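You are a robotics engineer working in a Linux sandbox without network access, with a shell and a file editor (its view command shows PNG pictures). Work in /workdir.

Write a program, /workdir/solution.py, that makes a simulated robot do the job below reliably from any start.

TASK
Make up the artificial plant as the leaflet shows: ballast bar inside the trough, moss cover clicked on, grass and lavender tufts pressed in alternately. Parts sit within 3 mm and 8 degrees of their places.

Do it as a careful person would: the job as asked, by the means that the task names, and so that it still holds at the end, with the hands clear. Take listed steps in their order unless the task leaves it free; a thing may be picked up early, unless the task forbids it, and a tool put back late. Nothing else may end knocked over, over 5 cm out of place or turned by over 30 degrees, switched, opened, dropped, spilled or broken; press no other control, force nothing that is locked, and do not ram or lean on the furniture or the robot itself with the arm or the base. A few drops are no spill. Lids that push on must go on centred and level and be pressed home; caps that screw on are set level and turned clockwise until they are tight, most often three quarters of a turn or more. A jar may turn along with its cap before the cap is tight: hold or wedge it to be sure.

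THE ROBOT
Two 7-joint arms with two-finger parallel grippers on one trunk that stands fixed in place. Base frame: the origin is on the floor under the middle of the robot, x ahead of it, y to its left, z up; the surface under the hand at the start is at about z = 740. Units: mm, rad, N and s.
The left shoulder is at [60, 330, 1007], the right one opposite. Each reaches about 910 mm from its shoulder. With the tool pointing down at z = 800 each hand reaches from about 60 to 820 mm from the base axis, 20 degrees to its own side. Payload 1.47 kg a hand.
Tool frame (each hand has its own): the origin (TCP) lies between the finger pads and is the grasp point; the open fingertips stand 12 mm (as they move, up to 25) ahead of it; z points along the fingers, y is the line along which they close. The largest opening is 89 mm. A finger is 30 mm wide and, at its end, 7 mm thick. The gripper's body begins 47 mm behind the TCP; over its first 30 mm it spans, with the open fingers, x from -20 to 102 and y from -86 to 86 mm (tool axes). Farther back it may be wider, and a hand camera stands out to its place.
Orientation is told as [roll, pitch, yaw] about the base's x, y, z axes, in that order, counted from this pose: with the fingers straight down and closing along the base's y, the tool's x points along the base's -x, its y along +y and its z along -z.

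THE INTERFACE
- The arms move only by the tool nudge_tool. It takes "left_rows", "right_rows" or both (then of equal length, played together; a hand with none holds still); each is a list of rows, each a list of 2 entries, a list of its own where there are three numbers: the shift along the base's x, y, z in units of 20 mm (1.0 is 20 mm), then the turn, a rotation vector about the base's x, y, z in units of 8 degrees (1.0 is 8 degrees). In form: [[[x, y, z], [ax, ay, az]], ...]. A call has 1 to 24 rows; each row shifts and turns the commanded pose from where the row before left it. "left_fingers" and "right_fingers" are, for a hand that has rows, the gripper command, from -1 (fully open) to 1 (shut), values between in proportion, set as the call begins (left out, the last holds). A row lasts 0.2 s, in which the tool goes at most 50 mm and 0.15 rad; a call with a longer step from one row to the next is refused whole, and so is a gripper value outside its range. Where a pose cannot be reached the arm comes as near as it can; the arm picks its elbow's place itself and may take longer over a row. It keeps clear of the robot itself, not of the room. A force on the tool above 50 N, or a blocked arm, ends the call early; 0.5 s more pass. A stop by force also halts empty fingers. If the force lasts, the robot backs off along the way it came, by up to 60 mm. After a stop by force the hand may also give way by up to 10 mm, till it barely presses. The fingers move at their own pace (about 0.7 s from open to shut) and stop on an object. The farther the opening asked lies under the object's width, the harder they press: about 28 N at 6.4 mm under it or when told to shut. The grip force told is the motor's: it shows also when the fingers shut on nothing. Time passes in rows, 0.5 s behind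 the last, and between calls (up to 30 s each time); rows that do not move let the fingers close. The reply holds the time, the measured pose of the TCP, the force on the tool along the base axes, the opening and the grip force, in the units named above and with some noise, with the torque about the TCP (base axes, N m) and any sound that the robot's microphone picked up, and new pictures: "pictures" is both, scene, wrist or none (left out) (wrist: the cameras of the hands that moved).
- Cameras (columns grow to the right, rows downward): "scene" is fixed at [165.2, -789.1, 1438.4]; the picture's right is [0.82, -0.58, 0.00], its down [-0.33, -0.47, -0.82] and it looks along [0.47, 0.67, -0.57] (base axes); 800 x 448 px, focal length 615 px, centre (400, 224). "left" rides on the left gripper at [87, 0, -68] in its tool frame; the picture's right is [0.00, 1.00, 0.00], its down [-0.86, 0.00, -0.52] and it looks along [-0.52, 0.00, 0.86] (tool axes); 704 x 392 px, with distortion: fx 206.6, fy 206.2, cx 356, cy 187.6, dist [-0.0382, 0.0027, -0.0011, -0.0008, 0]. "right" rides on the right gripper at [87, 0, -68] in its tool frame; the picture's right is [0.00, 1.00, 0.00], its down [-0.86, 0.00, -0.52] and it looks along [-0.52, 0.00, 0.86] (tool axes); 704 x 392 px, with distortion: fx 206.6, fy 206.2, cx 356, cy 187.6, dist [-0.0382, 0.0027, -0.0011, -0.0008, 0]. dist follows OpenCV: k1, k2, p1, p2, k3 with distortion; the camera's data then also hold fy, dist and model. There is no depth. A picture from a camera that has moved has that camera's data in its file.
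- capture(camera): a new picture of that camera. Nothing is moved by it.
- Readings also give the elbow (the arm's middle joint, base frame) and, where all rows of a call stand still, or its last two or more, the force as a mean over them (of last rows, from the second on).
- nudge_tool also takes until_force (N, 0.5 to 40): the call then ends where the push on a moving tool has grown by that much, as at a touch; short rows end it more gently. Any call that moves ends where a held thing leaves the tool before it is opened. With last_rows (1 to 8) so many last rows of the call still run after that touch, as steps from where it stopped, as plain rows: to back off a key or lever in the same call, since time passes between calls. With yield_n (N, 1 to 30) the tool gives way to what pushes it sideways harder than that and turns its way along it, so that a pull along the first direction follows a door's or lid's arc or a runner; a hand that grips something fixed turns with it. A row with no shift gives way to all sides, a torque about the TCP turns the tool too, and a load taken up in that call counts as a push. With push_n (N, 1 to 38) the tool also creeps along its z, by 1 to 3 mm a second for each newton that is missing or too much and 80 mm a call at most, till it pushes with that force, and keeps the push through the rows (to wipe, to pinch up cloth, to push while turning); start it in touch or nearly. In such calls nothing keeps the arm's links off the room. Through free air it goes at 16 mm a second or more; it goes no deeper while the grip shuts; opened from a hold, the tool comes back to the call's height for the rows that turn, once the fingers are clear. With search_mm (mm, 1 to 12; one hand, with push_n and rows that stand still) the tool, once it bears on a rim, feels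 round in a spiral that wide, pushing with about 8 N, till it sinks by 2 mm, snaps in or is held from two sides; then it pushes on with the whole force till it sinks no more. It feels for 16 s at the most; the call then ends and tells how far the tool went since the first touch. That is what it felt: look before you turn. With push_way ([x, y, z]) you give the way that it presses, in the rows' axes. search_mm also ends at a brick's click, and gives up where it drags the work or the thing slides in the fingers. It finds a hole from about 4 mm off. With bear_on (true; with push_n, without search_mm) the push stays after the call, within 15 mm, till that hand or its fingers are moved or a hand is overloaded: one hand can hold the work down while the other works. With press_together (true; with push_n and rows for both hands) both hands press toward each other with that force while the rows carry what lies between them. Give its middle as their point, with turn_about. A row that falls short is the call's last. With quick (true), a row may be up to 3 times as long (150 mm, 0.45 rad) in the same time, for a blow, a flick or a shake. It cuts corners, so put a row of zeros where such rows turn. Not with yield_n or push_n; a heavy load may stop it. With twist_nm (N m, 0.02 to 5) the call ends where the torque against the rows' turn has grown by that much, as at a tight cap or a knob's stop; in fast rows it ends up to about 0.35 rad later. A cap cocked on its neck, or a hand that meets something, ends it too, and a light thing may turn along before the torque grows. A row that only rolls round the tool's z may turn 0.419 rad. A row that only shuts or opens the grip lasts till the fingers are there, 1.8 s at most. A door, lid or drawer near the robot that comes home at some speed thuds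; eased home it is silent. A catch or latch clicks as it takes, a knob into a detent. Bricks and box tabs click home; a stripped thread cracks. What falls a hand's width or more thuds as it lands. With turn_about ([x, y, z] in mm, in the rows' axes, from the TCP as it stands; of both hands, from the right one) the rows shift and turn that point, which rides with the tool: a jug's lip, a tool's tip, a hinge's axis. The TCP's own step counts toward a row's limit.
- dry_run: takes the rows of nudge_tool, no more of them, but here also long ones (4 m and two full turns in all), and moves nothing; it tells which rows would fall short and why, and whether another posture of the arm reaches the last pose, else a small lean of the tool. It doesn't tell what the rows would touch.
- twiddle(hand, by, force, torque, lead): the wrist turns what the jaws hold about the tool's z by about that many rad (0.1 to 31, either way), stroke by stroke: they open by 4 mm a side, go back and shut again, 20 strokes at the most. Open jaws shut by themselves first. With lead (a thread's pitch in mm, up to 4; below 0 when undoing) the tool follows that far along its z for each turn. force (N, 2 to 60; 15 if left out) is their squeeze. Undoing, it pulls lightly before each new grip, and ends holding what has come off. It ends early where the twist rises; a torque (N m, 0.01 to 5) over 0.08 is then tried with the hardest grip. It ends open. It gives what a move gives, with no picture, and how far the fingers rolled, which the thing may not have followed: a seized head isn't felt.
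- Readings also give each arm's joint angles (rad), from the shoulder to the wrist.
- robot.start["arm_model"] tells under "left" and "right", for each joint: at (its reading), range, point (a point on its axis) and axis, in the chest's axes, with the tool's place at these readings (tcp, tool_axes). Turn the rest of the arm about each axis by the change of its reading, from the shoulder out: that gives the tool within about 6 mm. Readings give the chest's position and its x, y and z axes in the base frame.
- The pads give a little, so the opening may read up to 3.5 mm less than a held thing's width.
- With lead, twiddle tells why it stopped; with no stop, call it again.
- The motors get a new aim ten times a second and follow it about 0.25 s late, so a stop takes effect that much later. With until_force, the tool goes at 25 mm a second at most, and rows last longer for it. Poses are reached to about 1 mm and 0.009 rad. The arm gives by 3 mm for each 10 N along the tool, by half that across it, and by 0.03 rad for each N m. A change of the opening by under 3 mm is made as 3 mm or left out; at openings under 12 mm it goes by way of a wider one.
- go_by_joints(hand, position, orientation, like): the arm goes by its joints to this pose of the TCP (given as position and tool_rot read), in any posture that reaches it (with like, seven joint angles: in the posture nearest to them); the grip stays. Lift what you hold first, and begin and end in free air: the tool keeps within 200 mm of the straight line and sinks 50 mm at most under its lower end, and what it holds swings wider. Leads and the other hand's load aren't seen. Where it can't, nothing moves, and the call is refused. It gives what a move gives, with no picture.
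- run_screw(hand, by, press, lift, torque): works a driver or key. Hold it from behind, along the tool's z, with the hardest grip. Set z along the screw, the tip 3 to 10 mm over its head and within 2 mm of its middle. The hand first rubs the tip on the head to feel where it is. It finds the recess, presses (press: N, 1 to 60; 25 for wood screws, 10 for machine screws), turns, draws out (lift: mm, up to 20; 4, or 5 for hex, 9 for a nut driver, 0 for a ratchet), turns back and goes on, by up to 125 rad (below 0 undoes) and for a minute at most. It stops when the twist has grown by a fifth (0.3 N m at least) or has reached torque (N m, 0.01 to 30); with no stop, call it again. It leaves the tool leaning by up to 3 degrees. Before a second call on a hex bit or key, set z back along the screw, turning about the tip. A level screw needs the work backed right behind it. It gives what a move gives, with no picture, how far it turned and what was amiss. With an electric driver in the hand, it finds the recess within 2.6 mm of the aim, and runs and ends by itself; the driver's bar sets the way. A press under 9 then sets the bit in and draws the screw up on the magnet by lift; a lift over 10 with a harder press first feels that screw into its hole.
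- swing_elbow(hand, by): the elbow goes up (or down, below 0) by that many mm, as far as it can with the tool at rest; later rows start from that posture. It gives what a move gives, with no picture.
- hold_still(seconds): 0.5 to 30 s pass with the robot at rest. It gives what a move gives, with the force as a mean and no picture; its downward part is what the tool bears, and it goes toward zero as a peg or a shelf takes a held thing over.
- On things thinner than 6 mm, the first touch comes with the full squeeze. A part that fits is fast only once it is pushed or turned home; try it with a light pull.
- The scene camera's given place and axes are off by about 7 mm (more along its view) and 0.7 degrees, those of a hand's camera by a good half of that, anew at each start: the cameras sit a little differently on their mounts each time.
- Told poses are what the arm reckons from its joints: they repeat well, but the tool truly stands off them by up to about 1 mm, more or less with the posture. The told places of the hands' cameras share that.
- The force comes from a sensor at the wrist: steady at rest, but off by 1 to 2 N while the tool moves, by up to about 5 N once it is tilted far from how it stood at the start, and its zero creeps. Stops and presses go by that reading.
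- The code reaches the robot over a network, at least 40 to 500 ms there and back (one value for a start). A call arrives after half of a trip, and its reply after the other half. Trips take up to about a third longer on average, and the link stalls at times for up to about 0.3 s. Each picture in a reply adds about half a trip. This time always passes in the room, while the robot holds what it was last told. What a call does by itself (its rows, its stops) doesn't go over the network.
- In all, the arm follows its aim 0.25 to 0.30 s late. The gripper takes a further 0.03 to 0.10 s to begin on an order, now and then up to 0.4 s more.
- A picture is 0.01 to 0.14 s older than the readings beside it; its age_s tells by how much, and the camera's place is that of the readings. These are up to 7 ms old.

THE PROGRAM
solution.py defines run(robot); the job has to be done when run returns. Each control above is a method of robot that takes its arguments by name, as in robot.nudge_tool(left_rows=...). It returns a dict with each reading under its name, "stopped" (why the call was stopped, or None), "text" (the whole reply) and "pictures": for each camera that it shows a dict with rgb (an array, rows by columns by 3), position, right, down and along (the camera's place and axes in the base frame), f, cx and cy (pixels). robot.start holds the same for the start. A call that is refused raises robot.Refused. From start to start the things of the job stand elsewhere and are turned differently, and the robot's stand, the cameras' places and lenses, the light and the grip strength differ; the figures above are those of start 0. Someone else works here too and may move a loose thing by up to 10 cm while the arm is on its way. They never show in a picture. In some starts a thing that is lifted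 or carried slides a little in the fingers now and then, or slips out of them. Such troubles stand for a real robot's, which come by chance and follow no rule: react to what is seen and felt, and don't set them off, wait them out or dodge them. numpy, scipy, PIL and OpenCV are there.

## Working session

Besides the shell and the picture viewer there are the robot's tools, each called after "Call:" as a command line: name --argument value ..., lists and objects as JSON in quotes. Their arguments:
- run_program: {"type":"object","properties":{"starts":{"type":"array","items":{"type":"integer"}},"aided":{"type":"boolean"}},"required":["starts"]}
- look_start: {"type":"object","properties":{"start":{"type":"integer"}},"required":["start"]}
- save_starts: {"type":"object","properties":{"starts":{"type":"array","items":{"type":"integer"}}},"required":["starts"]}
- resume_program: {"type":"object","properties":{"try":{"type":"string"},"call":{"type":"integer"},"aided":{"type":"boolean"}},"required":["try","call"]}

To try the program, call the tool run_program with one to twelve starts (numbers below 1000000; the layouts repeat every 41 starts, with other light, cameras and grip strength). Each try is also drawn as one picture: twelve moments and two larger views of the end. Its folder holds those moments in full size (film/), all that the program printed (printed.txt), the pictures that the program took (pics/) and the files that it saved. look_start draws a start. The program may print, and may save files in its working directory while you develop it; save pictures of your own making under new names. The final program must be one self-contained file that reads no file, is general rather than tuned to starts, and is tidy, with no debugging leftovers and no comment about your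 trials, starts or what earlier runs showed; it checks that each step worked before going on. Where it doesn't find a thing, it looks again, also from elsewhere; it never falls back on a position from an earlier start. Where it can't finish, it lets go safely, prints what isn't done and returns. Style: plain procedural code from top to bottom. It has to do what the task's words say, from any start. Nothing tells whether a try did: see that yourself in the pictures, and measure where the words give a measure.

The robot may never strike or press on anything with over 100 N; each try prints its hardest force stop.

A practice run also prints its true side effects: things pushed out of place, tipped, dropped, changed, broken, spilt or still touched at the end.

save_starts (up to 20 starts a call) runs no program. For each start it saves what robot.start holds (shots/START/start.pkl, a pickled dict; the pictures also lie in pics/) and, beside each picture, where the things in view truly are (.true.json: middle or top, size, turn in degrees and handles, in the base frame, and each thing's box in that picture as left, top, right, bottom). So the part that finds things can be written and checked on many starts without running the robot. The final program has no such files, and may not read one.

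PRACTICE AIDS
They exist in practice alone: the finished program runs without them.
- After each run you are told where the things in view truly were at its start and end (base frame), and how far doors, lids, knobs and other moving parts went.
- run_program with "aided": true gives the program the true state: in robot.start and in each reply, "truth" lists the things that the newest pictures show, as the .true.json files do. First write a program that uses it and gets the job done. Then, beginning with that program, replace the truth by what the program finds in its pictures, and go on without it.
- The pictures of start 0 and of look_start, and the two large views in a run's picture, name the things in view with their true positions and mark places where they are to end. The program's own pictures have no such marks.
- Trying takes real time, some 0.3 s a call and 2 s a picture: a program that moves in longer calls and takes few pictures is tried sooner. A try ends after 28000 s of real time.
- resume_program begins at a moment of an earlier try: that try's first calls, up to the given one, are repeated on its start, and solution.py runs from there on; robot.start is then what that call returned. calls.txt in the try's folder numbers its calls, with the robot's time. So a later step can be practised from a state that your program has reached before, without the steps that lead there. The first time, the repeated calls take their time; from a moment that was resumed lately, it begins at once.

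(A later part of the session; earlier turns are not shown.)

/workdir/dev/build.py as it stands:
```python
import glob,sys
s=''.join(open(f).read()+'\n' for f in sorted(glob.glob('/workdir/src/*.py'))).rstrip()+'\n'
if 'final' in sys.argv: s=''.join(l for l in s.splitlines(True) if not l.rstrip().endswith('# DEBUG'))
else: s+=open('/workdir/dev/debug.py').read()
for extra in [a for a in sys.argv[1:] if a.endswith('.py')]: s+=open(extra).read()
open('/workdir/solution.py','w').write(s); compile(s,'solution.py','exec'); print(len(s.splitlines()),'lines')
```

Call:
resume_program --try "020_start0" --call 202 --aided true

```text
start 0: the program ran to its end; ended at 709 s after 204 calls; force stops 0; side effects: none; picture: runs/023_start0/film.png
truly, at the start (base frame, mm): plant trough middle [589.0, -123.0, 765.0], turned 0.0 degrees; ballast bar middle [714.0, -403.0, 754.0], turned -108.0 degrees; moss cover middle [574.0, -228.0, 748.0], turned -1.0 degrees; grass tuft middle [444.0, 322.0, 753.0], turned -173.0 degrees; lavender tuft middle [557.0, -2.0, 753.0], turned 3.0 degrees; grass tuft middle [441.0, 6.0, 753.0], turned -74.0 degrees; lavender tuft middle [672.0, 123.0, 753.0], turned 113.0 degrees; grass tuft middle [704.0, 20.0, 753.0], turned -71.0 degrees; lavender tuft middle [705.0, 271.0, 753.0], turned -50.0 degrees; grass tuft middle [385.0, 171.0, 753.0], turned 137.0 degrees; tuft rack middle [550.0, 245.0, 748.0], turned -90.0 degrees
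truly, at the end (base frame, mm): plant trough middle [537.0, -283.0, 765.0], turned -29.0 degrees; ballast bar middle [538.0, -283.0, 758.0], turned 152.0 degrees; moss cover middle [537.0, -283.0, 791.0], turned -29.0 degrees; grass tuft middle [434.0, -227.0, 832.0], turned 45.0 degrees; lavender tuft middle [557.0, -2.0, 753.0], turned 3.0 degrees; grass tuft middle [441.0, 6.0, 753.0], turned -74.0 degrees; lavender tuft middle [672.0, 123.0, 753.0], turned 113.0 degrees; grass tuft middle [704.0, 20.0, 753.0], turned -71.0 degrees; grass tuft middle [385.0, 171.0, 753.0], turned 137.0 degrees; tuft rack middle [550.0, 245.0, 748.0], turned -90.0 degrees
```

```bash
cd /workdir; d=$(ls -d runs/* | tail -1); grep -v -E "^[0-9]+ (box|measure) " $d/notes.txt | cut -c1-220
```

```text
346 ('g', [509.0, -199.0, 753.0], 74.0, 79, array([-116.35,   -4.43,  160.1 ]), 49.7, 0.1)
355 ('g', [511.0, -201.0, 753.0], 64.0, 79, array([  2.24,  10.98, 166.04]), 0.0, 21.6)
363 ('g', [506.0, -207.0, 753.0], 60.0, 79, array([ -0.93,  19.03, 165.64]), 0.0, 21.4) [-62.85  46.85 -46.5 ]
384 survey <leaflet [844.6 -28.  871.7] h90.0> <planter [ 541.2 -281.7  799.5] h-28.4> <rack [552.7 250.5 757. ] h89.7> <g [ 516.5 -208.4  752.2] h139 s10 q0.57> <l [561.5  -1.4 751.9] h-76 s9 q0.55> <g [382.4 169.5 751.
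402 calibrate right [-0.71  3.8   3.93 -0.01  0.    0.  ] 17 0.10 <planter [ 537.9 -283.3  799.5] h-28.2>
428 calibrate left [ 0.99  1.52  1.89 -0.    0.01 -0.  ] 18 0.07 <planter [ 536.2 -283.7  799.5] h-28.5>
451 survey <leaflet [840.6 -28.  871.7] h90.0> <planter [ 536.5 -283.2  799.5] h-28.4> <rack [549.4 245.1 757. ] h90.1> <l [558.2  -2.6 752.3] h-74 s10 q0.61> <g [380.8 166.1 752.4] h51 s10 q0.54> <g [ 512.  -211.8  752.
451 STEP plant (0,) 0
461 examine <g [ 509.  -207.8  753.4] h142 s11 q1.52>
461 sweep <g [ 509.  -207.8  753.4] h142 s11 q1.52> right [ 450.32 -173.12  772.81] [ 552.1  -210.16  772.81] [-0.08  0.9  -0.42] [ 0.04 -0.42 -0.91]
502 survey <leaflet [840.6 -32.  871.7] h90.0> <planter [ 537.2 -283.3  799.5] h-28.3> <rack [548.8 245.  757. ] h90.1> <g [ 595.2 -260.3  765.4] h123 s-20 q0.18>
513 examine <g [ 594.7 -255.   759.7] h130 s-24 q1.22>
513 sweep <g [ 594.7 -255.   759.7] h130 s-24 q1.22> right [ 540.93 -221.89  773.12] [ 641.79 -239.68  773.12] [-0.23  0.88 -0.42] [ 0.11 -0.41 -0.91]
557 survey <leaflet [840.6 -32.  871.7] h90.0> <planter [ 537.  -283.4  799.5] h-28.2> <rack [549.  245.1 757. ] h90.2> <g [ 667.2 -258.3  752. ] h61 s9 q0.41>
557 chosen <g [ 667.2 -258.3  752. ] h61 s9 q0.41> right False 0.26 52
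568 examine <g [ 668.  -253.8  754. ] h67 s11 q1.48>
579 grasp right grass 31.90 [0.97 0.41 0.53]
590 put down right <g [499.6 -80.7 753. ] h60 s11 q1.48> 0.58
596 chosen <g [499.6 -80.7 753.3] h60 s11 q1.00> left True 1.48 34
609 examine <g [498.2 -80.3 753.9] h58 s11 q1.57>
620 grasp left grass 13.90 [ 0.57 -0.28  0.44]
642 offered [476.7  40.5 845.3] -10.17 -10.22 <g [477.7  11.6 858.3] h-89 s65 q0.54> ('g', [477.0, 10.0, 860.0], 164.0, 26, array([  1.08,   0.27, 101.54]), 88.3, 0.1)
655 received 67.00 31.70 [-3.0, 1.4, 1.2]
684 peg fit [array([0.5, 0.3, 0.5, 0.1]), array([ 0.3,  0. ,  0. , -0. ]), array([0.3, 0.4, 0.7, 0.6]), array([-0.4, -0.3, -0.3, -0.6])] [ 0.56 -2.71]
684 inspect [-0.77  1.5  68.18] [-2.1   1.27 23.2 ] 3 ('g', [477.0, 2.0, 920.0], 103.0, 2, array([-1.4 ,  0.14, 21.3 ]), 31.7, 27.8)
692 socket 0 [0.69 1.09 0.  ] [0] 0.01
699 feel [0. 0. 0.] [0.19 0.1  3.43]
701   pushed [ 0.81  0.55 13.62]
703 press 17 ['heard: snap'] [ 438.  -228.2  853.1] [-6.3, -1.3, 16.6]
```

```bash
cd /workdir && ls && ls src dev && python3 dev/build.py && wc -l solution.py src/*.py
```

```text
dev
pics
runs
shots
solution.py
src
start0
dev:
a.png
b.png
base.py
build.py
cam.py
col.py
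collect.py
data.py
debug.py
ed.py
kin.py
lib.py
m_left.png
m_scene.png
mont.py
show.py
t_box.py
t_cal.py
t_insp.py
t_off.py
t_off2.py
t_sweep.py
t_tuft.py
t_tuft2.py
t_wall.py
truth.py
x_search.py
x_sweep.py

src:
a_head.py
b_arm.py
c_see.py
d_rings.py
e_tufts.py
f_room.py
g_survey.py
h_grip.py
i_parts.py
j_plant.py
k_run.py
1834 lines
  1834 solution.py
    86 src/a_head.py
   173 src/b_arm.py
   280 src/c_see.py
    48 src/d_rings.py
   226 src/e_tufts.py
   134 src/f_room.py
    98 src/g_survey.py
   149 src/h_grip.py
   148 src/i_parts.py
   376 src/j_plant.py
    79 src/k_run.py
  3631 total
```

```bash
cd /workdir && cat src/a_head.py src/b_arm.py src/k_run.py
```

```text
"""Makes up the artificial plant: ballast bar into the trough, moss cover clicked on, then
four grass tufts and three lavender tufts pressed into alternate sockets.

A lying tuft is taken up by its collar with one hand and passed to the other, which holds it
by the head and presses it in from above. Lengths are in mm and angles in rad, in the base frame.
"""
import itertools

import cv2
import numpy as np
from scipy import ndimage
from scipy.optimize import least_squares
from scipy.spatial.distance import cdist
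from scipy.spatial.transform import Rotation

HANDS = ("left", "right")
SIDE = {"left": 1.0, "right": -1.0}
OTHER = {"left": "right", "right": "left"}
DEG = np.pi / 180
UP = np.array([0.0, 0.0, 1.0])
DOWN_POSE = np.diag([-1.0, 1.0, -1.0])
ELBOW_UP = np.array([0.0, 0.1, 0.0, 1.9, 0.0, 1.1, 0.0])
TABLE = 740.0
OPEN = 88.8

state = {}


class Setback(Exception):
    """A step did not work out; the hands are freed, the table is looked over and it is tried again."""


class Mismatch(Setback):
    """The table is not as it was last seen, so it is looked over before anything is put down."""


# ---------------------------------------------------------------- geometry

def unit(v):
    v = np.asarray(v, float)
    return v / np.linalg.norm(v, axis=-1, keepdims=True)


def turn(vector):
    return cv2.Rodrigues(np.asarray(vector, float))[0]


def turn_of(matrix):
    return Rotation.from_matrix(matrix).as_rotvec()


def level(angle):
    return np.array([np.cos(angle), np.sin(angle), 0.0])


def bearing(v):
    return np.arctan2(v[1], v[0])


def wrap(angle, period=2 * np.pi):
    return (angle + period / 2) % period - period / 2


def at_height(point, z):
    return np.array([point[0], point[1], z], float)


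def frame(z, x):
    """Axes with the given z, and with x as near as possible to the given x."""
    z = unit(z)
    x = unit(x - z * np.dot(x, z))
    return np.column_stack([x, np.cross(z, x), z])


def swing(a, b):
    """Rotation vector of the shortest turn from direction a to direction b."""
    axis = np.cross(a, b)
    size = np.linalg.norm(axis)
    return axis * np.arctan2(size, np.dot(a, b)) / size if size > 1e-9 else np.zeros(3)


def hand_down(heading, pitch=0.0, roll=0.0):
    """Fingers down, camera towards the heading; pitch swings the fingertips towards the camera."""
    return frame(-UP, level(heading)) @ turn([0, pitch, 0]) @ turn([roll, 0, 0])


# ---------------------------------------------------------------- the arms

def shoulder(hand):
    return state["chest"] + state["arms"][hand]["point"][1]


def forward(hand, joints):
    """Tool position, tool axes, and each joint's point and axis at these joint angles."""
    model = state["arms"][hand]
    spin, shift, points, axes = np.eye(3), state["chest"], [], []
    for point, axis, angle in zip(model["point"], model["axis"], joints - model["at"]):
        points.append(spin @ point + shift)
        axes.append(spin @ axis)
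        spin = spin @ turn(axis * angle)
        shift = points[-1] - spin @ point
    return spin @ model["tcp"] + shift, spin @ model["tool_axes"].T, np.array(points), np.array(axes)


def inverse(hand, position, axes, seed=None):
    """Joint angles (the last one not wrapped) for a pose, or None where it is out of reach."""
    limits = state["arms"][hand]["range"][:6]
    joints = ELBOW_UP.copy() if seed is None else np.array(seed, float)
    for count in range(30):
        tcp, now, points, spins = forward(hand, joints)
        error = np.r_[(position - tcp) / 300, turn_of(axes @ now.T)]
        if np.linalg.norm(error) < 0.003 and (seed is not None or count > 5):
            return joints
        jacobian = np.vstack([np.cross(spins, tcp - points).T / 300, spins.T])
        back = jacobian.T @ np.linalg.inv(jacobian @ jacobian.T + 0.001 * np.eye(6))
        step = back @ error
        if seed is None and count < 12:
            step -= 0.5 * joints[2] * (np.eye(7) - back @ jacobian)[:, 2]
        joints += step / max(1.0, np.abs(step).max() / 0.5)
        joints[:6] = np.clip(joints[:6], limits[:, 0], limits[:, 1])
    return None


def stretch(hand, position, axes):
    """About how far the wrist is from the shoulder at this pose; the arm is straight at 644."""
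    reach = position - 247 * axes[:, 2] - shoulder(hand)
    along = reach @ axes[:, 2]
    return np.hypot(along, np.sqrt(reach @ reach - along ** 2) - 76)


def reachable(hand, position, axes, limit=634):
    if not 300 < stretch(hand, position, axes) < limit:
        return False
    joints = inverse(hand, position, axes)
    return joints is not None and abs(wrap(joints[6])) < 2.88


def pose(hand):
    reading = state["reading"]
    tilt = Rotation.from_euler("xyz", reading[hand + "_tool_rot"]).as_matrix()
    return np.array(reading[hand + "_position"], float), tilt @ DOWN_POSE


def gap(hand):
    return state["reading"][hand + "_finger_gap"]


def take_in(reply):
    state["reading"] = reply
    state["heard"] += [line for line in reply["text"].splitlines() if line.startswith("heard")]
    return reply


def holds(hand):
    held = state["held"][hand]
    return bool(held) and gap(hand) > 0.42 * held["width"] and "left the tool" not in (state["reading"]["stopped"] or "")


def check_hold(hand):
    held = state["held"][hand]
    if held and not holds(hand):
        state["held"][hand] = None
        raise Setback(f"the {held['kind']} slipped out of the {hand} hand")


def play(hand, poses, opening=None, rest=0, **options):
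    """Runs the hand through the poses, one a row. Tells whether it got through them all."""
    position, axes = state["aim"][hand]
    rows = []
    for next_position, next_axes in poses:
        rows.append([((next_position - position) / 20).tolist(),
                     (turn_of(next_axes @ axes.T) / (8 * DEG)).tolist()])
        position, axes = next_position, next_axes
    rows += [[[0, 0, 0], [0, 0, 0]]] * rest
    if opening is not None:
        options[hand + "_fingers"] = float(np.clip(1 - 2 * opening / OPEN, -1, 1))
    for first in range(0, len(rows), 24):
        reply = take_in(state["robot"].nudge_tool(**{hand + "_rows": rows[first:first + 24]}, **options))
        if reply["stopped"]:
            state["aim"][hand] = pose(hand)
            if "force" not in reply["stopped"]: note("stopped", reply["stopped"][:75], gap(hand), pose(hand)[0])  # DEBUG
            check_hold(hand)
            return False
    state["aim"][hand] = position, axes
    return True


def line(start, end, step, whole_turns=0):
    """Evenly spaced poses on the straight way between two poses."""
    (p0, r0), (p1, r1) = start, end
    lean = swing(r0[:, 2], r1[:, 2])
    twist = turn_of((turn(lean) @ r0).T @ r1)[2] + 2 * np.pi * whole_turns
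    angle = np.hypot(np.linalg.norm(lean), twist)
    count = int(np.ceil(max(np.linalg.norm(p1 - p0) / step, angle / 0.14) - 1e-6))
    return [(p0 + (p1 - p0) * t, turn(lean * t) @ r0 @ turn([0, 0, twist * t]))
            for t in np.arange(1, count + 1) / count]


def route(hand, start, end, step=45):
    """The straight way between two poses, with the wrist turning the way round that its last joint allows."""
    poses = line(start, end, step) or [end]
    if np.linalg.norm(turn_of(end[1] @ start[1].T)) > 0.5:
        joints = np.array(state["reading"][hand + "_joint angles"], float)
        for on_the_way in [start] + poses:
            found = inverse(hand, *on_the_way, seed=joints)
            joints = joints if found is None else found
        if abs(joints[6]) > np.pi:
            _, now, _, spins = forward(hand, joints)
            poses = line(start, end, step, -np.sign(joints[6] * (spins[6] @ now[:, 2])))
    return poses


def move(hand, position, axes=None, step=45, **options):
    start = state["aim"][hand]
    end = np.array(position, float), start[1] if axes is None else axes
    return play(hand, route(hand, start, end, step), **options)


def nudge(hand, shift, step=45, **options):
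    return move(hand, state["aim"][hand][0] + shift, step=step, **options)


def set_fingers(hand, opening):
    play(hand, [], opening=opening, rest=5)
    return gap(hand)


def arrived(hand):
    """Tells whether the hand is where it was sent; if it is not, later moves start where it is."""
    (position, axes), (aim, aim_axes) = pose(hand), state["aim"][hand]
    if np.linalg.norm(position - aim) < 3.5 and np.linalg.norm(turn_of(axes @ aim_axes.T)) < 0.035:
        return True
    state["aim"][hand] = position, axes
    return False


def by_joints(hand, position, axes):
    """Goes to a pose in free air with the elbow up, whatever posture the arm is in."""
    joints = inverse(hand, position, axes)
    if joints is None:
        return False
    joints[6] = wrap(joints[6])
    angles = Rotation.from_matrix(axes @ DOWN_POSE).as_euler("xyz")
    try:
        take_in(state["robot"].go_by_joints(hand=hand, position=position.tolist(),
                                            orientation=angles.tolist(), like=joints.tolist()))
    except state["robot"].Refused:
        return False
    state["aim"][hand] = position, axes
    return arrived(hand)


def overhead(hand, position, axes, height):
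    """The point over a position at that height, drawn in towards the shoulder as reach demands."""
    point = at_height(position, max(height, position[2]))
    inward = unit(at_height(shoulder(hand) - point, 0))
    while stretch(hand, point, axes) > 636:
        point = point + 3 * inward
    return point

# ---------------------------------------------------------------- the job

def begin(robot):
    start = robot.start
    state.update(robot=robot, reading=start, heard=[], chest=np.array(start["chest position"], float),
                 table={}, things={}, tufts=[], planted=[], parts=["bar", "cover", "trough"], surveys=0,
                 setback=None, misses=[np.zeros(3)], dice=np.random.default_rng(0))
    state["arms"] = {hand: {key: np.array(value, float) for key, value in start["arm_model"][hand].items()}
                     for hand in HANDS}
    state["aim"] = {hand: pose(hand) for hand in HANDS}
    state["mount"] = {hand: np.zeros(6) for hand in HANDS}
    state["held"] = {hand: None for hand in HANDS}


def free_hands():
    """Puts down what the hands hold, and takes them up and out of the way."""
    for hand in ("right", "left"):
        state["aim"][hand] = pose(hand)
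        if not holds(hand):
            release(hand, min(gap(hand) + 16, OPEN))
            park(hand)
    for hand in HANDS:
        if state["held"][hand]:
            if isinstance(state["setback"], Mismatch):
                park(hand)
                survey()
            put_down(hand)
            park(hand)


def persist(step, *arguments):
    """Does a step; after a setback frees the hands, looks the table over and tries again. Tells whether it worked."""
    for attempt in range(7):
        try:
            if state["setback"]:
                free_hands()
                survey()
                state["setback"] = None
            note("STEP", step.__name__, arguments, attempt)  # DEBUG
            step(*arguments)
            return True
        except (Setback, state["robot"].Refused) as setback:
            print(f"Setback: {setback}.")
            note("Setback:", setback)  # DEBUG
            state["setback"] = setback
    return False


def empty_sockets():
    return [number for number in (0, 2, 4, 6, 1, 3, 5) if number not in state["planted"]]


def assemble():
    """Goes through the leaflet's steps. Gives what is left undone."""
    if not (persist(survey) and persist(calibrate, "right", "cover") and persist(put_bar_in)):
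        return "the bar, the cover and the tufts"
    if not persist(click_cover_on):
        return "the cover and the tufts"
    persist(clear_round_planter)
    if not (persist(calibrate, "left", "planter") and persist(survey)):
        return "the tufts"
    for _ in range(2):
        for number in empty_sockets():
            persist(plant, number)
        persist(check_planted)
        if not empty_sockets():
            break
    return ", ".join(f"the {KINDS[number % 2]} tuft of socket {number + 1}" for number in empty_sockets())


def run(robot):
    begin(robot)
    for hand in HANDS:
        by_joints(hand, np.array([400, 260 * SIDE[hand], 1030.0]), hand_down(0.0, 12 * DEG))
    undone = assemble()
    state["setback"] = None
    persist(free_hands)
    print(f"Not done: {undone}." if undone else "The plant is made up.")
```

Call:
run_program --starts '[100,101,102,103,104,105,106,107]'

```text
start 100: the program ran to its end; ended at 1514 s after 800 calls; force stops 0; side effects: none; picture: runs/024_start100/film.png
truly, at the start (base frame, mm): plant trough middle [681.0, 178.0, 765.0], turned -89.0 degrees; ballast bar middle [715.0, -410.0, 754.0], turned 129.0 degrees; moss cover middle [453.0, -35.0, 748.0], turned 16.0 degrees; grass tuft middle [351.0, 121.0, 753.0], turned -84.0 degrees; lavender tuft middle [576.0, 223.0, 790.0], turned 137.0 degrees; grass tuft middle [427.0, 91.0, 753.0], turned 173.0 degrees; lavender tuft middle [696.0, -132.0, 753.0], turned -14.0 degrees; grass tuft middle [362.0, 216.0, 753.0], turned 32.0 degrees; lavender tuft middle [520.0, 310.0, 762.0], turned 172.0 degrees; grass tuft middle [480.0, 207.0, 753.0], turned -5.0 degrees; tuft rack middle [550.0, 195.0, 748.0], turned -90.0 degrees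; leaflet middle [849.0, -52.0, 873.0], turned -87.0 degrees
truly, at the end (base frame, mm): plant trough middle [503.0, -241.0, 765.0], turned -90.0 degrees; moss cover middle [503.0, -241.0, 791.0], turned 90.0 degrees; grass tuft middle [504.0, -358.0, 832.0], turned -42.0 degrees; lavender tuft middle [502.0, -163.0, 832.0], turned 137.0 degrees; grass tuft middle [503.0, -280.0, 832.0], turned -15.0 degrees; lavender tuft middle [503.0, -241.0, 832.0], turned 15.0 degrees; grass tuft middle [502.0, -202.0, 832.0], turned -12.0 degrees; lavender tuft middle [503.0, -319.0, 832.0], turned 159.0 degrees; grass tuft middle [502.0, -124.0, 832.0], turned 71.0 degrees; tuft rack middle [550.0, 195.0, 748.0], turned -90.0 degrees
truly, parts that move: light switch rocker turns from -7 (shut) to 7 (open) degrees: 7 at the start, 7 to 7 on the way, 7 at the end
Setback: the grass slipped out of the right hand.
Setback: the lavender slipped out of the right hand.
The plant is made up.

start 101: the program ran to its end; ended at 1238 s after 643 calls; force stops 0; side effects: none; picture: runs/024_start101/film.png
truly, at the start (base frame, mm): plant trough middle [579.0, 113.0, 765.0], turned 166.0 degrees; ballast bar middle [693.0, -247.0, 754.0], turned -7.0 degrees; moss cover middle [607.0, -68.0, 748.0], turned 16.0 degrees; grass tuft middle [439.0, 285.0, 753.0], turned -48.0 degrees; lavender tuft middle [725.0, 260.0, 760.0], turned 93.0 degrees; grass tuft middle [439.0, 454.0, 753.0], turned 106.0 degrees; lavender tuft middle [814.0, 400.0, 753.0], turned -94.0 degrees; grass tuft middle [627.0, 540.0, 753.0], turned 11.0 degrees; lavender tuft middle [590.0, 298.0, 761.0], turned -86.0 degrees; grass tuft middle [772.0, 177.0, 753.0], turned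 146.0 degrees; tuft rack middle [650.0, 345.0, 748.0], turned -90.0 degrees
truly, at the end (base frame, mm): plant trough middle [564.0, -1.0, 765.0], turned 120.0 degrees; moss cover middle [564.0, -1.0, 791.0], turned 120.0 degrees; grass tuft middle [584.0, -35.0, 832.0], turned -124.0 degrees; lavender tuft middle [564.0, -1.0, 832.0], turned 40.0 degrees; grass tuft middle [505.0, 100.0, 832.0], turned -1.0 degrees; lavender tuft middle [524.0, 66.0, 832.0], turned 48.0 degrees; grass tuft middle [623.0, -102.0, 832.0], turned -137.0 degrees; lavender tuft middle [603.0, -68.0, 832.0], turned -133.0 degrees; grass tuft middle [544.0, 33.0, 832.0], turned 42.0 degrees; tuft rack middle [650.0, 345.0, 748.0], turned -90.0 degrees
truly, parts that move: light switch rocker turns from -7 (shut) to 7 (open) degrees: 7 at the start, 7 to 7 on the way, 7 at the end
Setback: the cover has shifted in the fingers.
Setback: there is no room for the hands to meet.
The plant is made up.

start 102: the program ran to its end; ended at 1058 s after 598 calls; force stops 0; side effects: none; picture: runs/024_start102/film.png
truly, at the start (base frame, mm): plant trough middle [406.0, -121.0, 765.0], turned -150.0 degrees; ballast bar middle [424.0, -526.0, 754.0], turned 51.0 degrees; moss cover middle [535.0, -271.0, 748.0], turned -179.0 degrees; grass tuft middle [713.0, -5.0, 753.0], turned 11.0 degrees; lavender tuft middle [635.0, -19.0, 753.0], turned -23.0 degrees; grass tuft middle [396.0, 75.0, 753.0], turned -134.0 degrees; lavender tuft middle [651.0, -157.0, 753.0], turned -98.0 degrees; grass tuft middle [747.0, 165.0, 753.0], turned 5.0 degrees; lavender tuft middle [342.0, 223.0, 753.0], turned -98.0 degrees; grass tuft middle [471.0, 54.0, 753.0],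 turned 0.0 degrees; tuft rack middle [550.0, 145.0, 748.0], turned -90.0 degrees
truly, at the end (base frame, mm): plant trough middle [443.0, -301.0, 765.0], turned -90.0 degrees; moss cover middle [443.0, -301.0, 791.0], turned -90.0 degrees; grass tuft middle [443.0, -184.0, 832.0], turned -47.0 degrees; lavender tuft middle [443.0, -379.0, 832.0], turned -176.0 degrees; grass tuft middle [443.0, -340.0, 832.0], turned 168.0 degrees; lavender tuft middle [443.0, -223.0, 832.0], turned -15.0 degrees; grass tuft middle [443.0, -418.0, 832.0], turned -168.0 degrees; lavender tuft middle [443.0, -301.0, 832.0], turned 45.0 degrees; grass tuft middle [443.0, -262.0, 832.0], turned 15.0 degrees; tuft rack middle [550.0, 145.0, 748.0], turned -90.0 degrees
The plant is made up.

start 103: the program ran to its end; ended at 1956 s after 1046 calls; force stops 0; side effects: none; picture: runs/024_start103/film.png
truly, at the start (base frame, mm): plant trough middle [457.0, -152.0, 765.0], turned -35.0 degrees; ballast bar middle [555.0, -473.0, 754.0], turned -138.0 degrees; moss cover middle [563.0, -327.0, 748.0], turned 3.0 degrees; grass tuft middle [643.0, -88.0, 753.0], turned -178.0 degrees; lavender tuft middle [545.0, 340.0, 753.0], turned -6.0 degrees; grass tuft middle [408.0, 27.0, 753.0], turned -144.0 degrees; lavender tuft middle [705.0, 111.0, 753.0], turned 168.0 degrees; grass tuft middle [674.0, -217.0, 753.0], turned -55.0 degrees; lavender tuft middle [647.0, 241.0, 753.0], turned -49.0 degrees; grass tuft middle [694.0, -7.0, 753.0], turned -139.0 degrees; tuft rack middle [550.0, 145.0, 748.0], turned -90.0 degrees; leaflet middle [858.0, -98.0, 873.0], turned -92.0 degrees
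truly, at the end (base frame, mm): plant trough middle [482.0, -301.0, 765.0], turned -60.0 degrees; moss cover middle [482.0, -301.0, 791.0], turned 120.0 degrees; grass tuft middle [424.0, -200.0, 832.0], turned 164.0 degrees; lavender tuft middle [521.0, -369.0, 832.0], turned -140.0 degrees; grass tuft middle [541.0, -403.0, 832.0], turned -163.0 degrees; lavender tuft middle [335.0, -61.0, 785.0], turned -94.0 degrees; grass tuft middle [463.0, -267.0, 832.0], turned 163.0 degrees; lavender tuft middle [482.0, -301.0, 832.0], turned -162.0 degrees; grass tuft middle [502.0, -335.0, 832.0], turned -124.0 degrees; tuft rack middle [550.0, 145.0, 748.0], turned -90.0 degrees
Setback: the grass slipped out of the left hand.
Setback: the grass slipped out of the left hand.
Setback: the tuft does not sit well in the right hand.
Setback: the lavender slipped out of the right hand.
Setback: the lavender does not find its seat.
Setback: no lavender tuft is to be seen.
Setback: no lavender tuft is to be seen.
Setback: no lavender tuft is to be seen.
Setback: no lavender tuft is to be seen.
Setback: no lavender tuft is to be seen.
Setback: no lavender tuft is to be seen.
Setback: no lavender tuft is to be seen.
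Setback: no lavender tuft is to be seen.
Setback: no lavender tuft is to be seen.
Setback: no lavender tuft is to be seen.
Setback: no lavender tuft is to be seen.
Not done: the lavender tuft of socket 6.

start 104: the program ran to its end; ended at 1025 s after 594 calls; force stops 0; side effects: none; picture: runs/024_start104/film.png
truly, at the start (base frame, mm): plant trough middle [565.0, 58.0, 765.0], turned -89.0 degrees; ballast bar middle [578.0, -336.0, 754.0], turned -17.0 degrees; moss cover middle [576.0, -181.0, 748.0], turned -14.0 degrees; grass tuft middle [317.0, 320.0, 753.0], turned -86.0 degrees; lavender tuft middle [450.0, 360.0, 753.0], turned -161.0 degrees; grass tuft middle [663.0, 530.0, 753.0], turned -94.0 degrees; lavender tuft middle [711.0, 380.0, 753.0], turned 84.0 degrees; grass tuft middle [442.0, 36.0, 753.0], turned 171.0 degrees; lavender tuft middle [664.0, 192.0, 753.0], turned -177.0 degrees; grass tuft middle [662.0, 19.0, 753.0], turned -145.0 degrees; tuft rack middle [550.0, 345.0, 748.0], turned -90.0 degrees; leaflet middle [855.0, 51.0, 873.0], turned -93.0 degrees
truly, at the end (base frame, mm): plant trough middle [561.0, -261.0, 765.0], turned -90.0 degrees; moss cover middle [561.0, -261.0, 791.0], turned -90.0 degrees; grass tuft middle [561.0, -144.0, 832.0], turned -7.0 degrees; lavender tuft middle [561.0, -183.0, 832.0], turned 16.0 degrees; grass tuft middle [561.0, -300.0, 832.0], turned 17.0 degrees; lavender tuft middle [561.0, -261.0, 832.0], turned -4.0 degrees; grass tuft middle [561.0, -378.0, 832.0], turned -150.0 degrees; lavender tuft middle [561.0, -339.0, 832.0], turned -163.0 degrees; grass tuft middle [561.0, -222.0, 832.0], turned 24.0 degrees; tuft rack middle [550.0, 345.0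, 748.0], turned -90.0 degrees
truly, parts that move: light switch rocker turns from -7 (shut) to 7 (open) degrees: 7 at the start, 7 to 7 on the way, 7 at the end
The plant is made up.

start 105: the program ran to its end; ended at 1011 s after 572 calls; force stops 0; side effects: none; picture: runs/024_start105/film.png
truly, at the start (base frame, mm): plant trough middle [549.0, -82.0, 765.0], turned -81.0 degrees; ballast bar middle [691.0, -146.0, 754.0], turned -112.0 degrees; moss cover middle [581.0, -331.0, 748.0], turned 12.0 degrees; grass tuft middle [721.0, 159.0, 753.0], turned 101.0 degrees; lavender tuft middle [619.0, 179.0, 753.0], turned 3.0 degrees; grass tuft middle [697.0, 278.0, 753.0], turned 122.0 degrees; lavender tuft middle [596.0, 329.0, 753.0], turned -65.0 degrees; grass tuft middle [456.0, 187.0, 753.0], turned -8.0 degrees; lavender tuft middle [418.0, -4.0, 753.0], turned -23.0 degrees; grass tuft middle [692.0, 51.0, 753.0], turned -55.0 degrees; tuft rack middle [550.0, 195.0, 748.0], turned -90.0 degrees
truly, at the end (base frame, mm): plant trough middle [562.0, -240.0, 765.0], turned -90.0 degrees; moss cover middle [562.0, -240.0, 791.0], turned 90.0 degrees; grass tuft middle [562.0, -123.0, 832.0], turned 44.0 degrees; lavender tuft middle [562.0, -162.0, 832.0], turned -45.0 degrees; grass tuft middle [563.0, -357.0, 832.0], turned -158.0 degrees; lavender tuft middle [562.0, -240.0, 832.0], turned -161.0 degrees; grass tuft middle [563.0, -279.0, 832.0], turned 6.0 degrees; lavender tuft middle [563.0, -318.0, 832.0], turned 14.0 degrees; grass tuft middle [562.0, -201.0, 832.0], turned -4.0 degrees; tuft rack middle [550.0, 195.0, 748.0], turned -90.0 degrees
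The plant is made up.

start 106: the program ran to its end; ended at 983 s after 576 calls; force stops 0; side effects: none; picture: runs/024_start106/film.png
truly, at the start (base frame, mm): plant trough middle [610.0, 20.0, 765.0], turned -90.0 degrees; ballast bar middle [503.0, -8.0, 754.0], turned 99.0 degrees; moss cover middle [580.0, -222.0, 748.0], turned -12.0 degrees; grass tuft middle [474.0, 178.0, 753.0], turned -25.0 degrees; lavender tuft middle [659.0, 497.0, 753.0], turned -53.0 degrees; grass tuft middle [452.0, 331.0, 753.0], turned -92.0 degrees; lavender tuft middle [695.0, 155.0, 753.0], turned 132.0 degrees; grass tuft middle [367.0, 217.0, 753.0], turned 92.0 degrees; lavender tuft middle [681.0, 228.0, 753.0], turned -43.0 degrees; grass tuft middle [821.0, 284.0, 753.0], turned 40.0 degrees; tuft rack middle [600.0, 295.0, 748.0], turned -90.0 degrees; leaflet middle [890.0, -26.0, 873.0], turned -88.0 degrees
truly, at the end (base frame, mm): plant trough middle [563.0, -140.0, 765.0], turned -90.0 degrees; moss cover middle [563.0, -140.0, 791.0], turned -90.0 degrees; grass tuft middle [563.0, -257.0, 832.0], turned 14.0 degrees; lavender tuft middle [563.0, -140.0, 832.0], turned 14.0 degrees; grass tuft middle [563.0, -179.0, 832.0], turned -9.0 degrees; lavender tuft middle [563.0, -218.0, 832.0], turned -42.0 degrees; grass tuft middle [562.0, -23.0, 832.0], turned 45.0 degrees; lavender tuft middle [563.0, -62.0, 832.0], turned -167.0 degrees; grass tuft middle [563.0, -101.0, 832.0], turned -43.0 degrees; tuft rack middle [600.0, 295.0, 748.0], turned -90.0 degrees
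The plant is made up.

start 107: the program ran to its end; ended at 1014 s after 602 calls; force stops 0; side effects: none; picture: runs/024_start107/film.png
truly, at the start (base frame, mm): plant trough middle [425.0, -129.0, 765.0], turned 2.0 degrees; ballast bar middle [667.0, -437.0, 754.0], turned -5.0 degrees; moss cover middle [439.0, -288.0, 748.0], turned 12.0 degrees; grass tuft middle [330.0, 152.0, 753.0], turned 55.0 degrees; lavender tuft middle [573.0, 386.0, 753.0], turned -2.0 degrees; grass tuft middle [751.0, 153.0, 753.0], turned 8.0 degrees; lavender tuft middle [491.0, 334.0, 753.0], turned -34.0 degrees; grass tuft middle [522.0, 4.0, 753.0], turned -20.0 degrees; lavender tuft middle [709.0, 264.0, 753.0], turned -165.0 degrees; grass tuft middle [656.0, -158.0, 753.0], turned -171.0 degrees; tuft rack middle [550.0, 195.0, 748.0], turned -90.0 degrees; leaflet middle [799.0, -135.0, 873.0], turned -90.0 degrees
truly, at the end (base frame, mm): plant trough middle [482.0, -299.0, 765.0], turned -60.0 degrees; moss cover middle [482.0, -299.0, 791.0], turned -60.0 degrees; grass tuft middle [501.0, -333.0, 832.0], turned -121.0 degrees; lavender tuft middle [521.0, -367.0, 832.0], turned -143.0 degrees; grass tuft middle [462.0, -265.0, 832.0], turned -166.0 degrees; lavender tuft middle [443.0, -231.0, 832.0], turned -169.0 degrees; grass tuft middle [423.0, -198.0, 832.0], turned -168.0 degrees; lavender tuft middle [482.0, -299.0, 832.0], turned -134.0 degrees; grass tuft middle [540.0, -400.0, 832.0], turned -76.0 degrees; tuft rack middle [550.0, 195.0, 748.0], turned -90.0 degrees
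The plant is made up.
```

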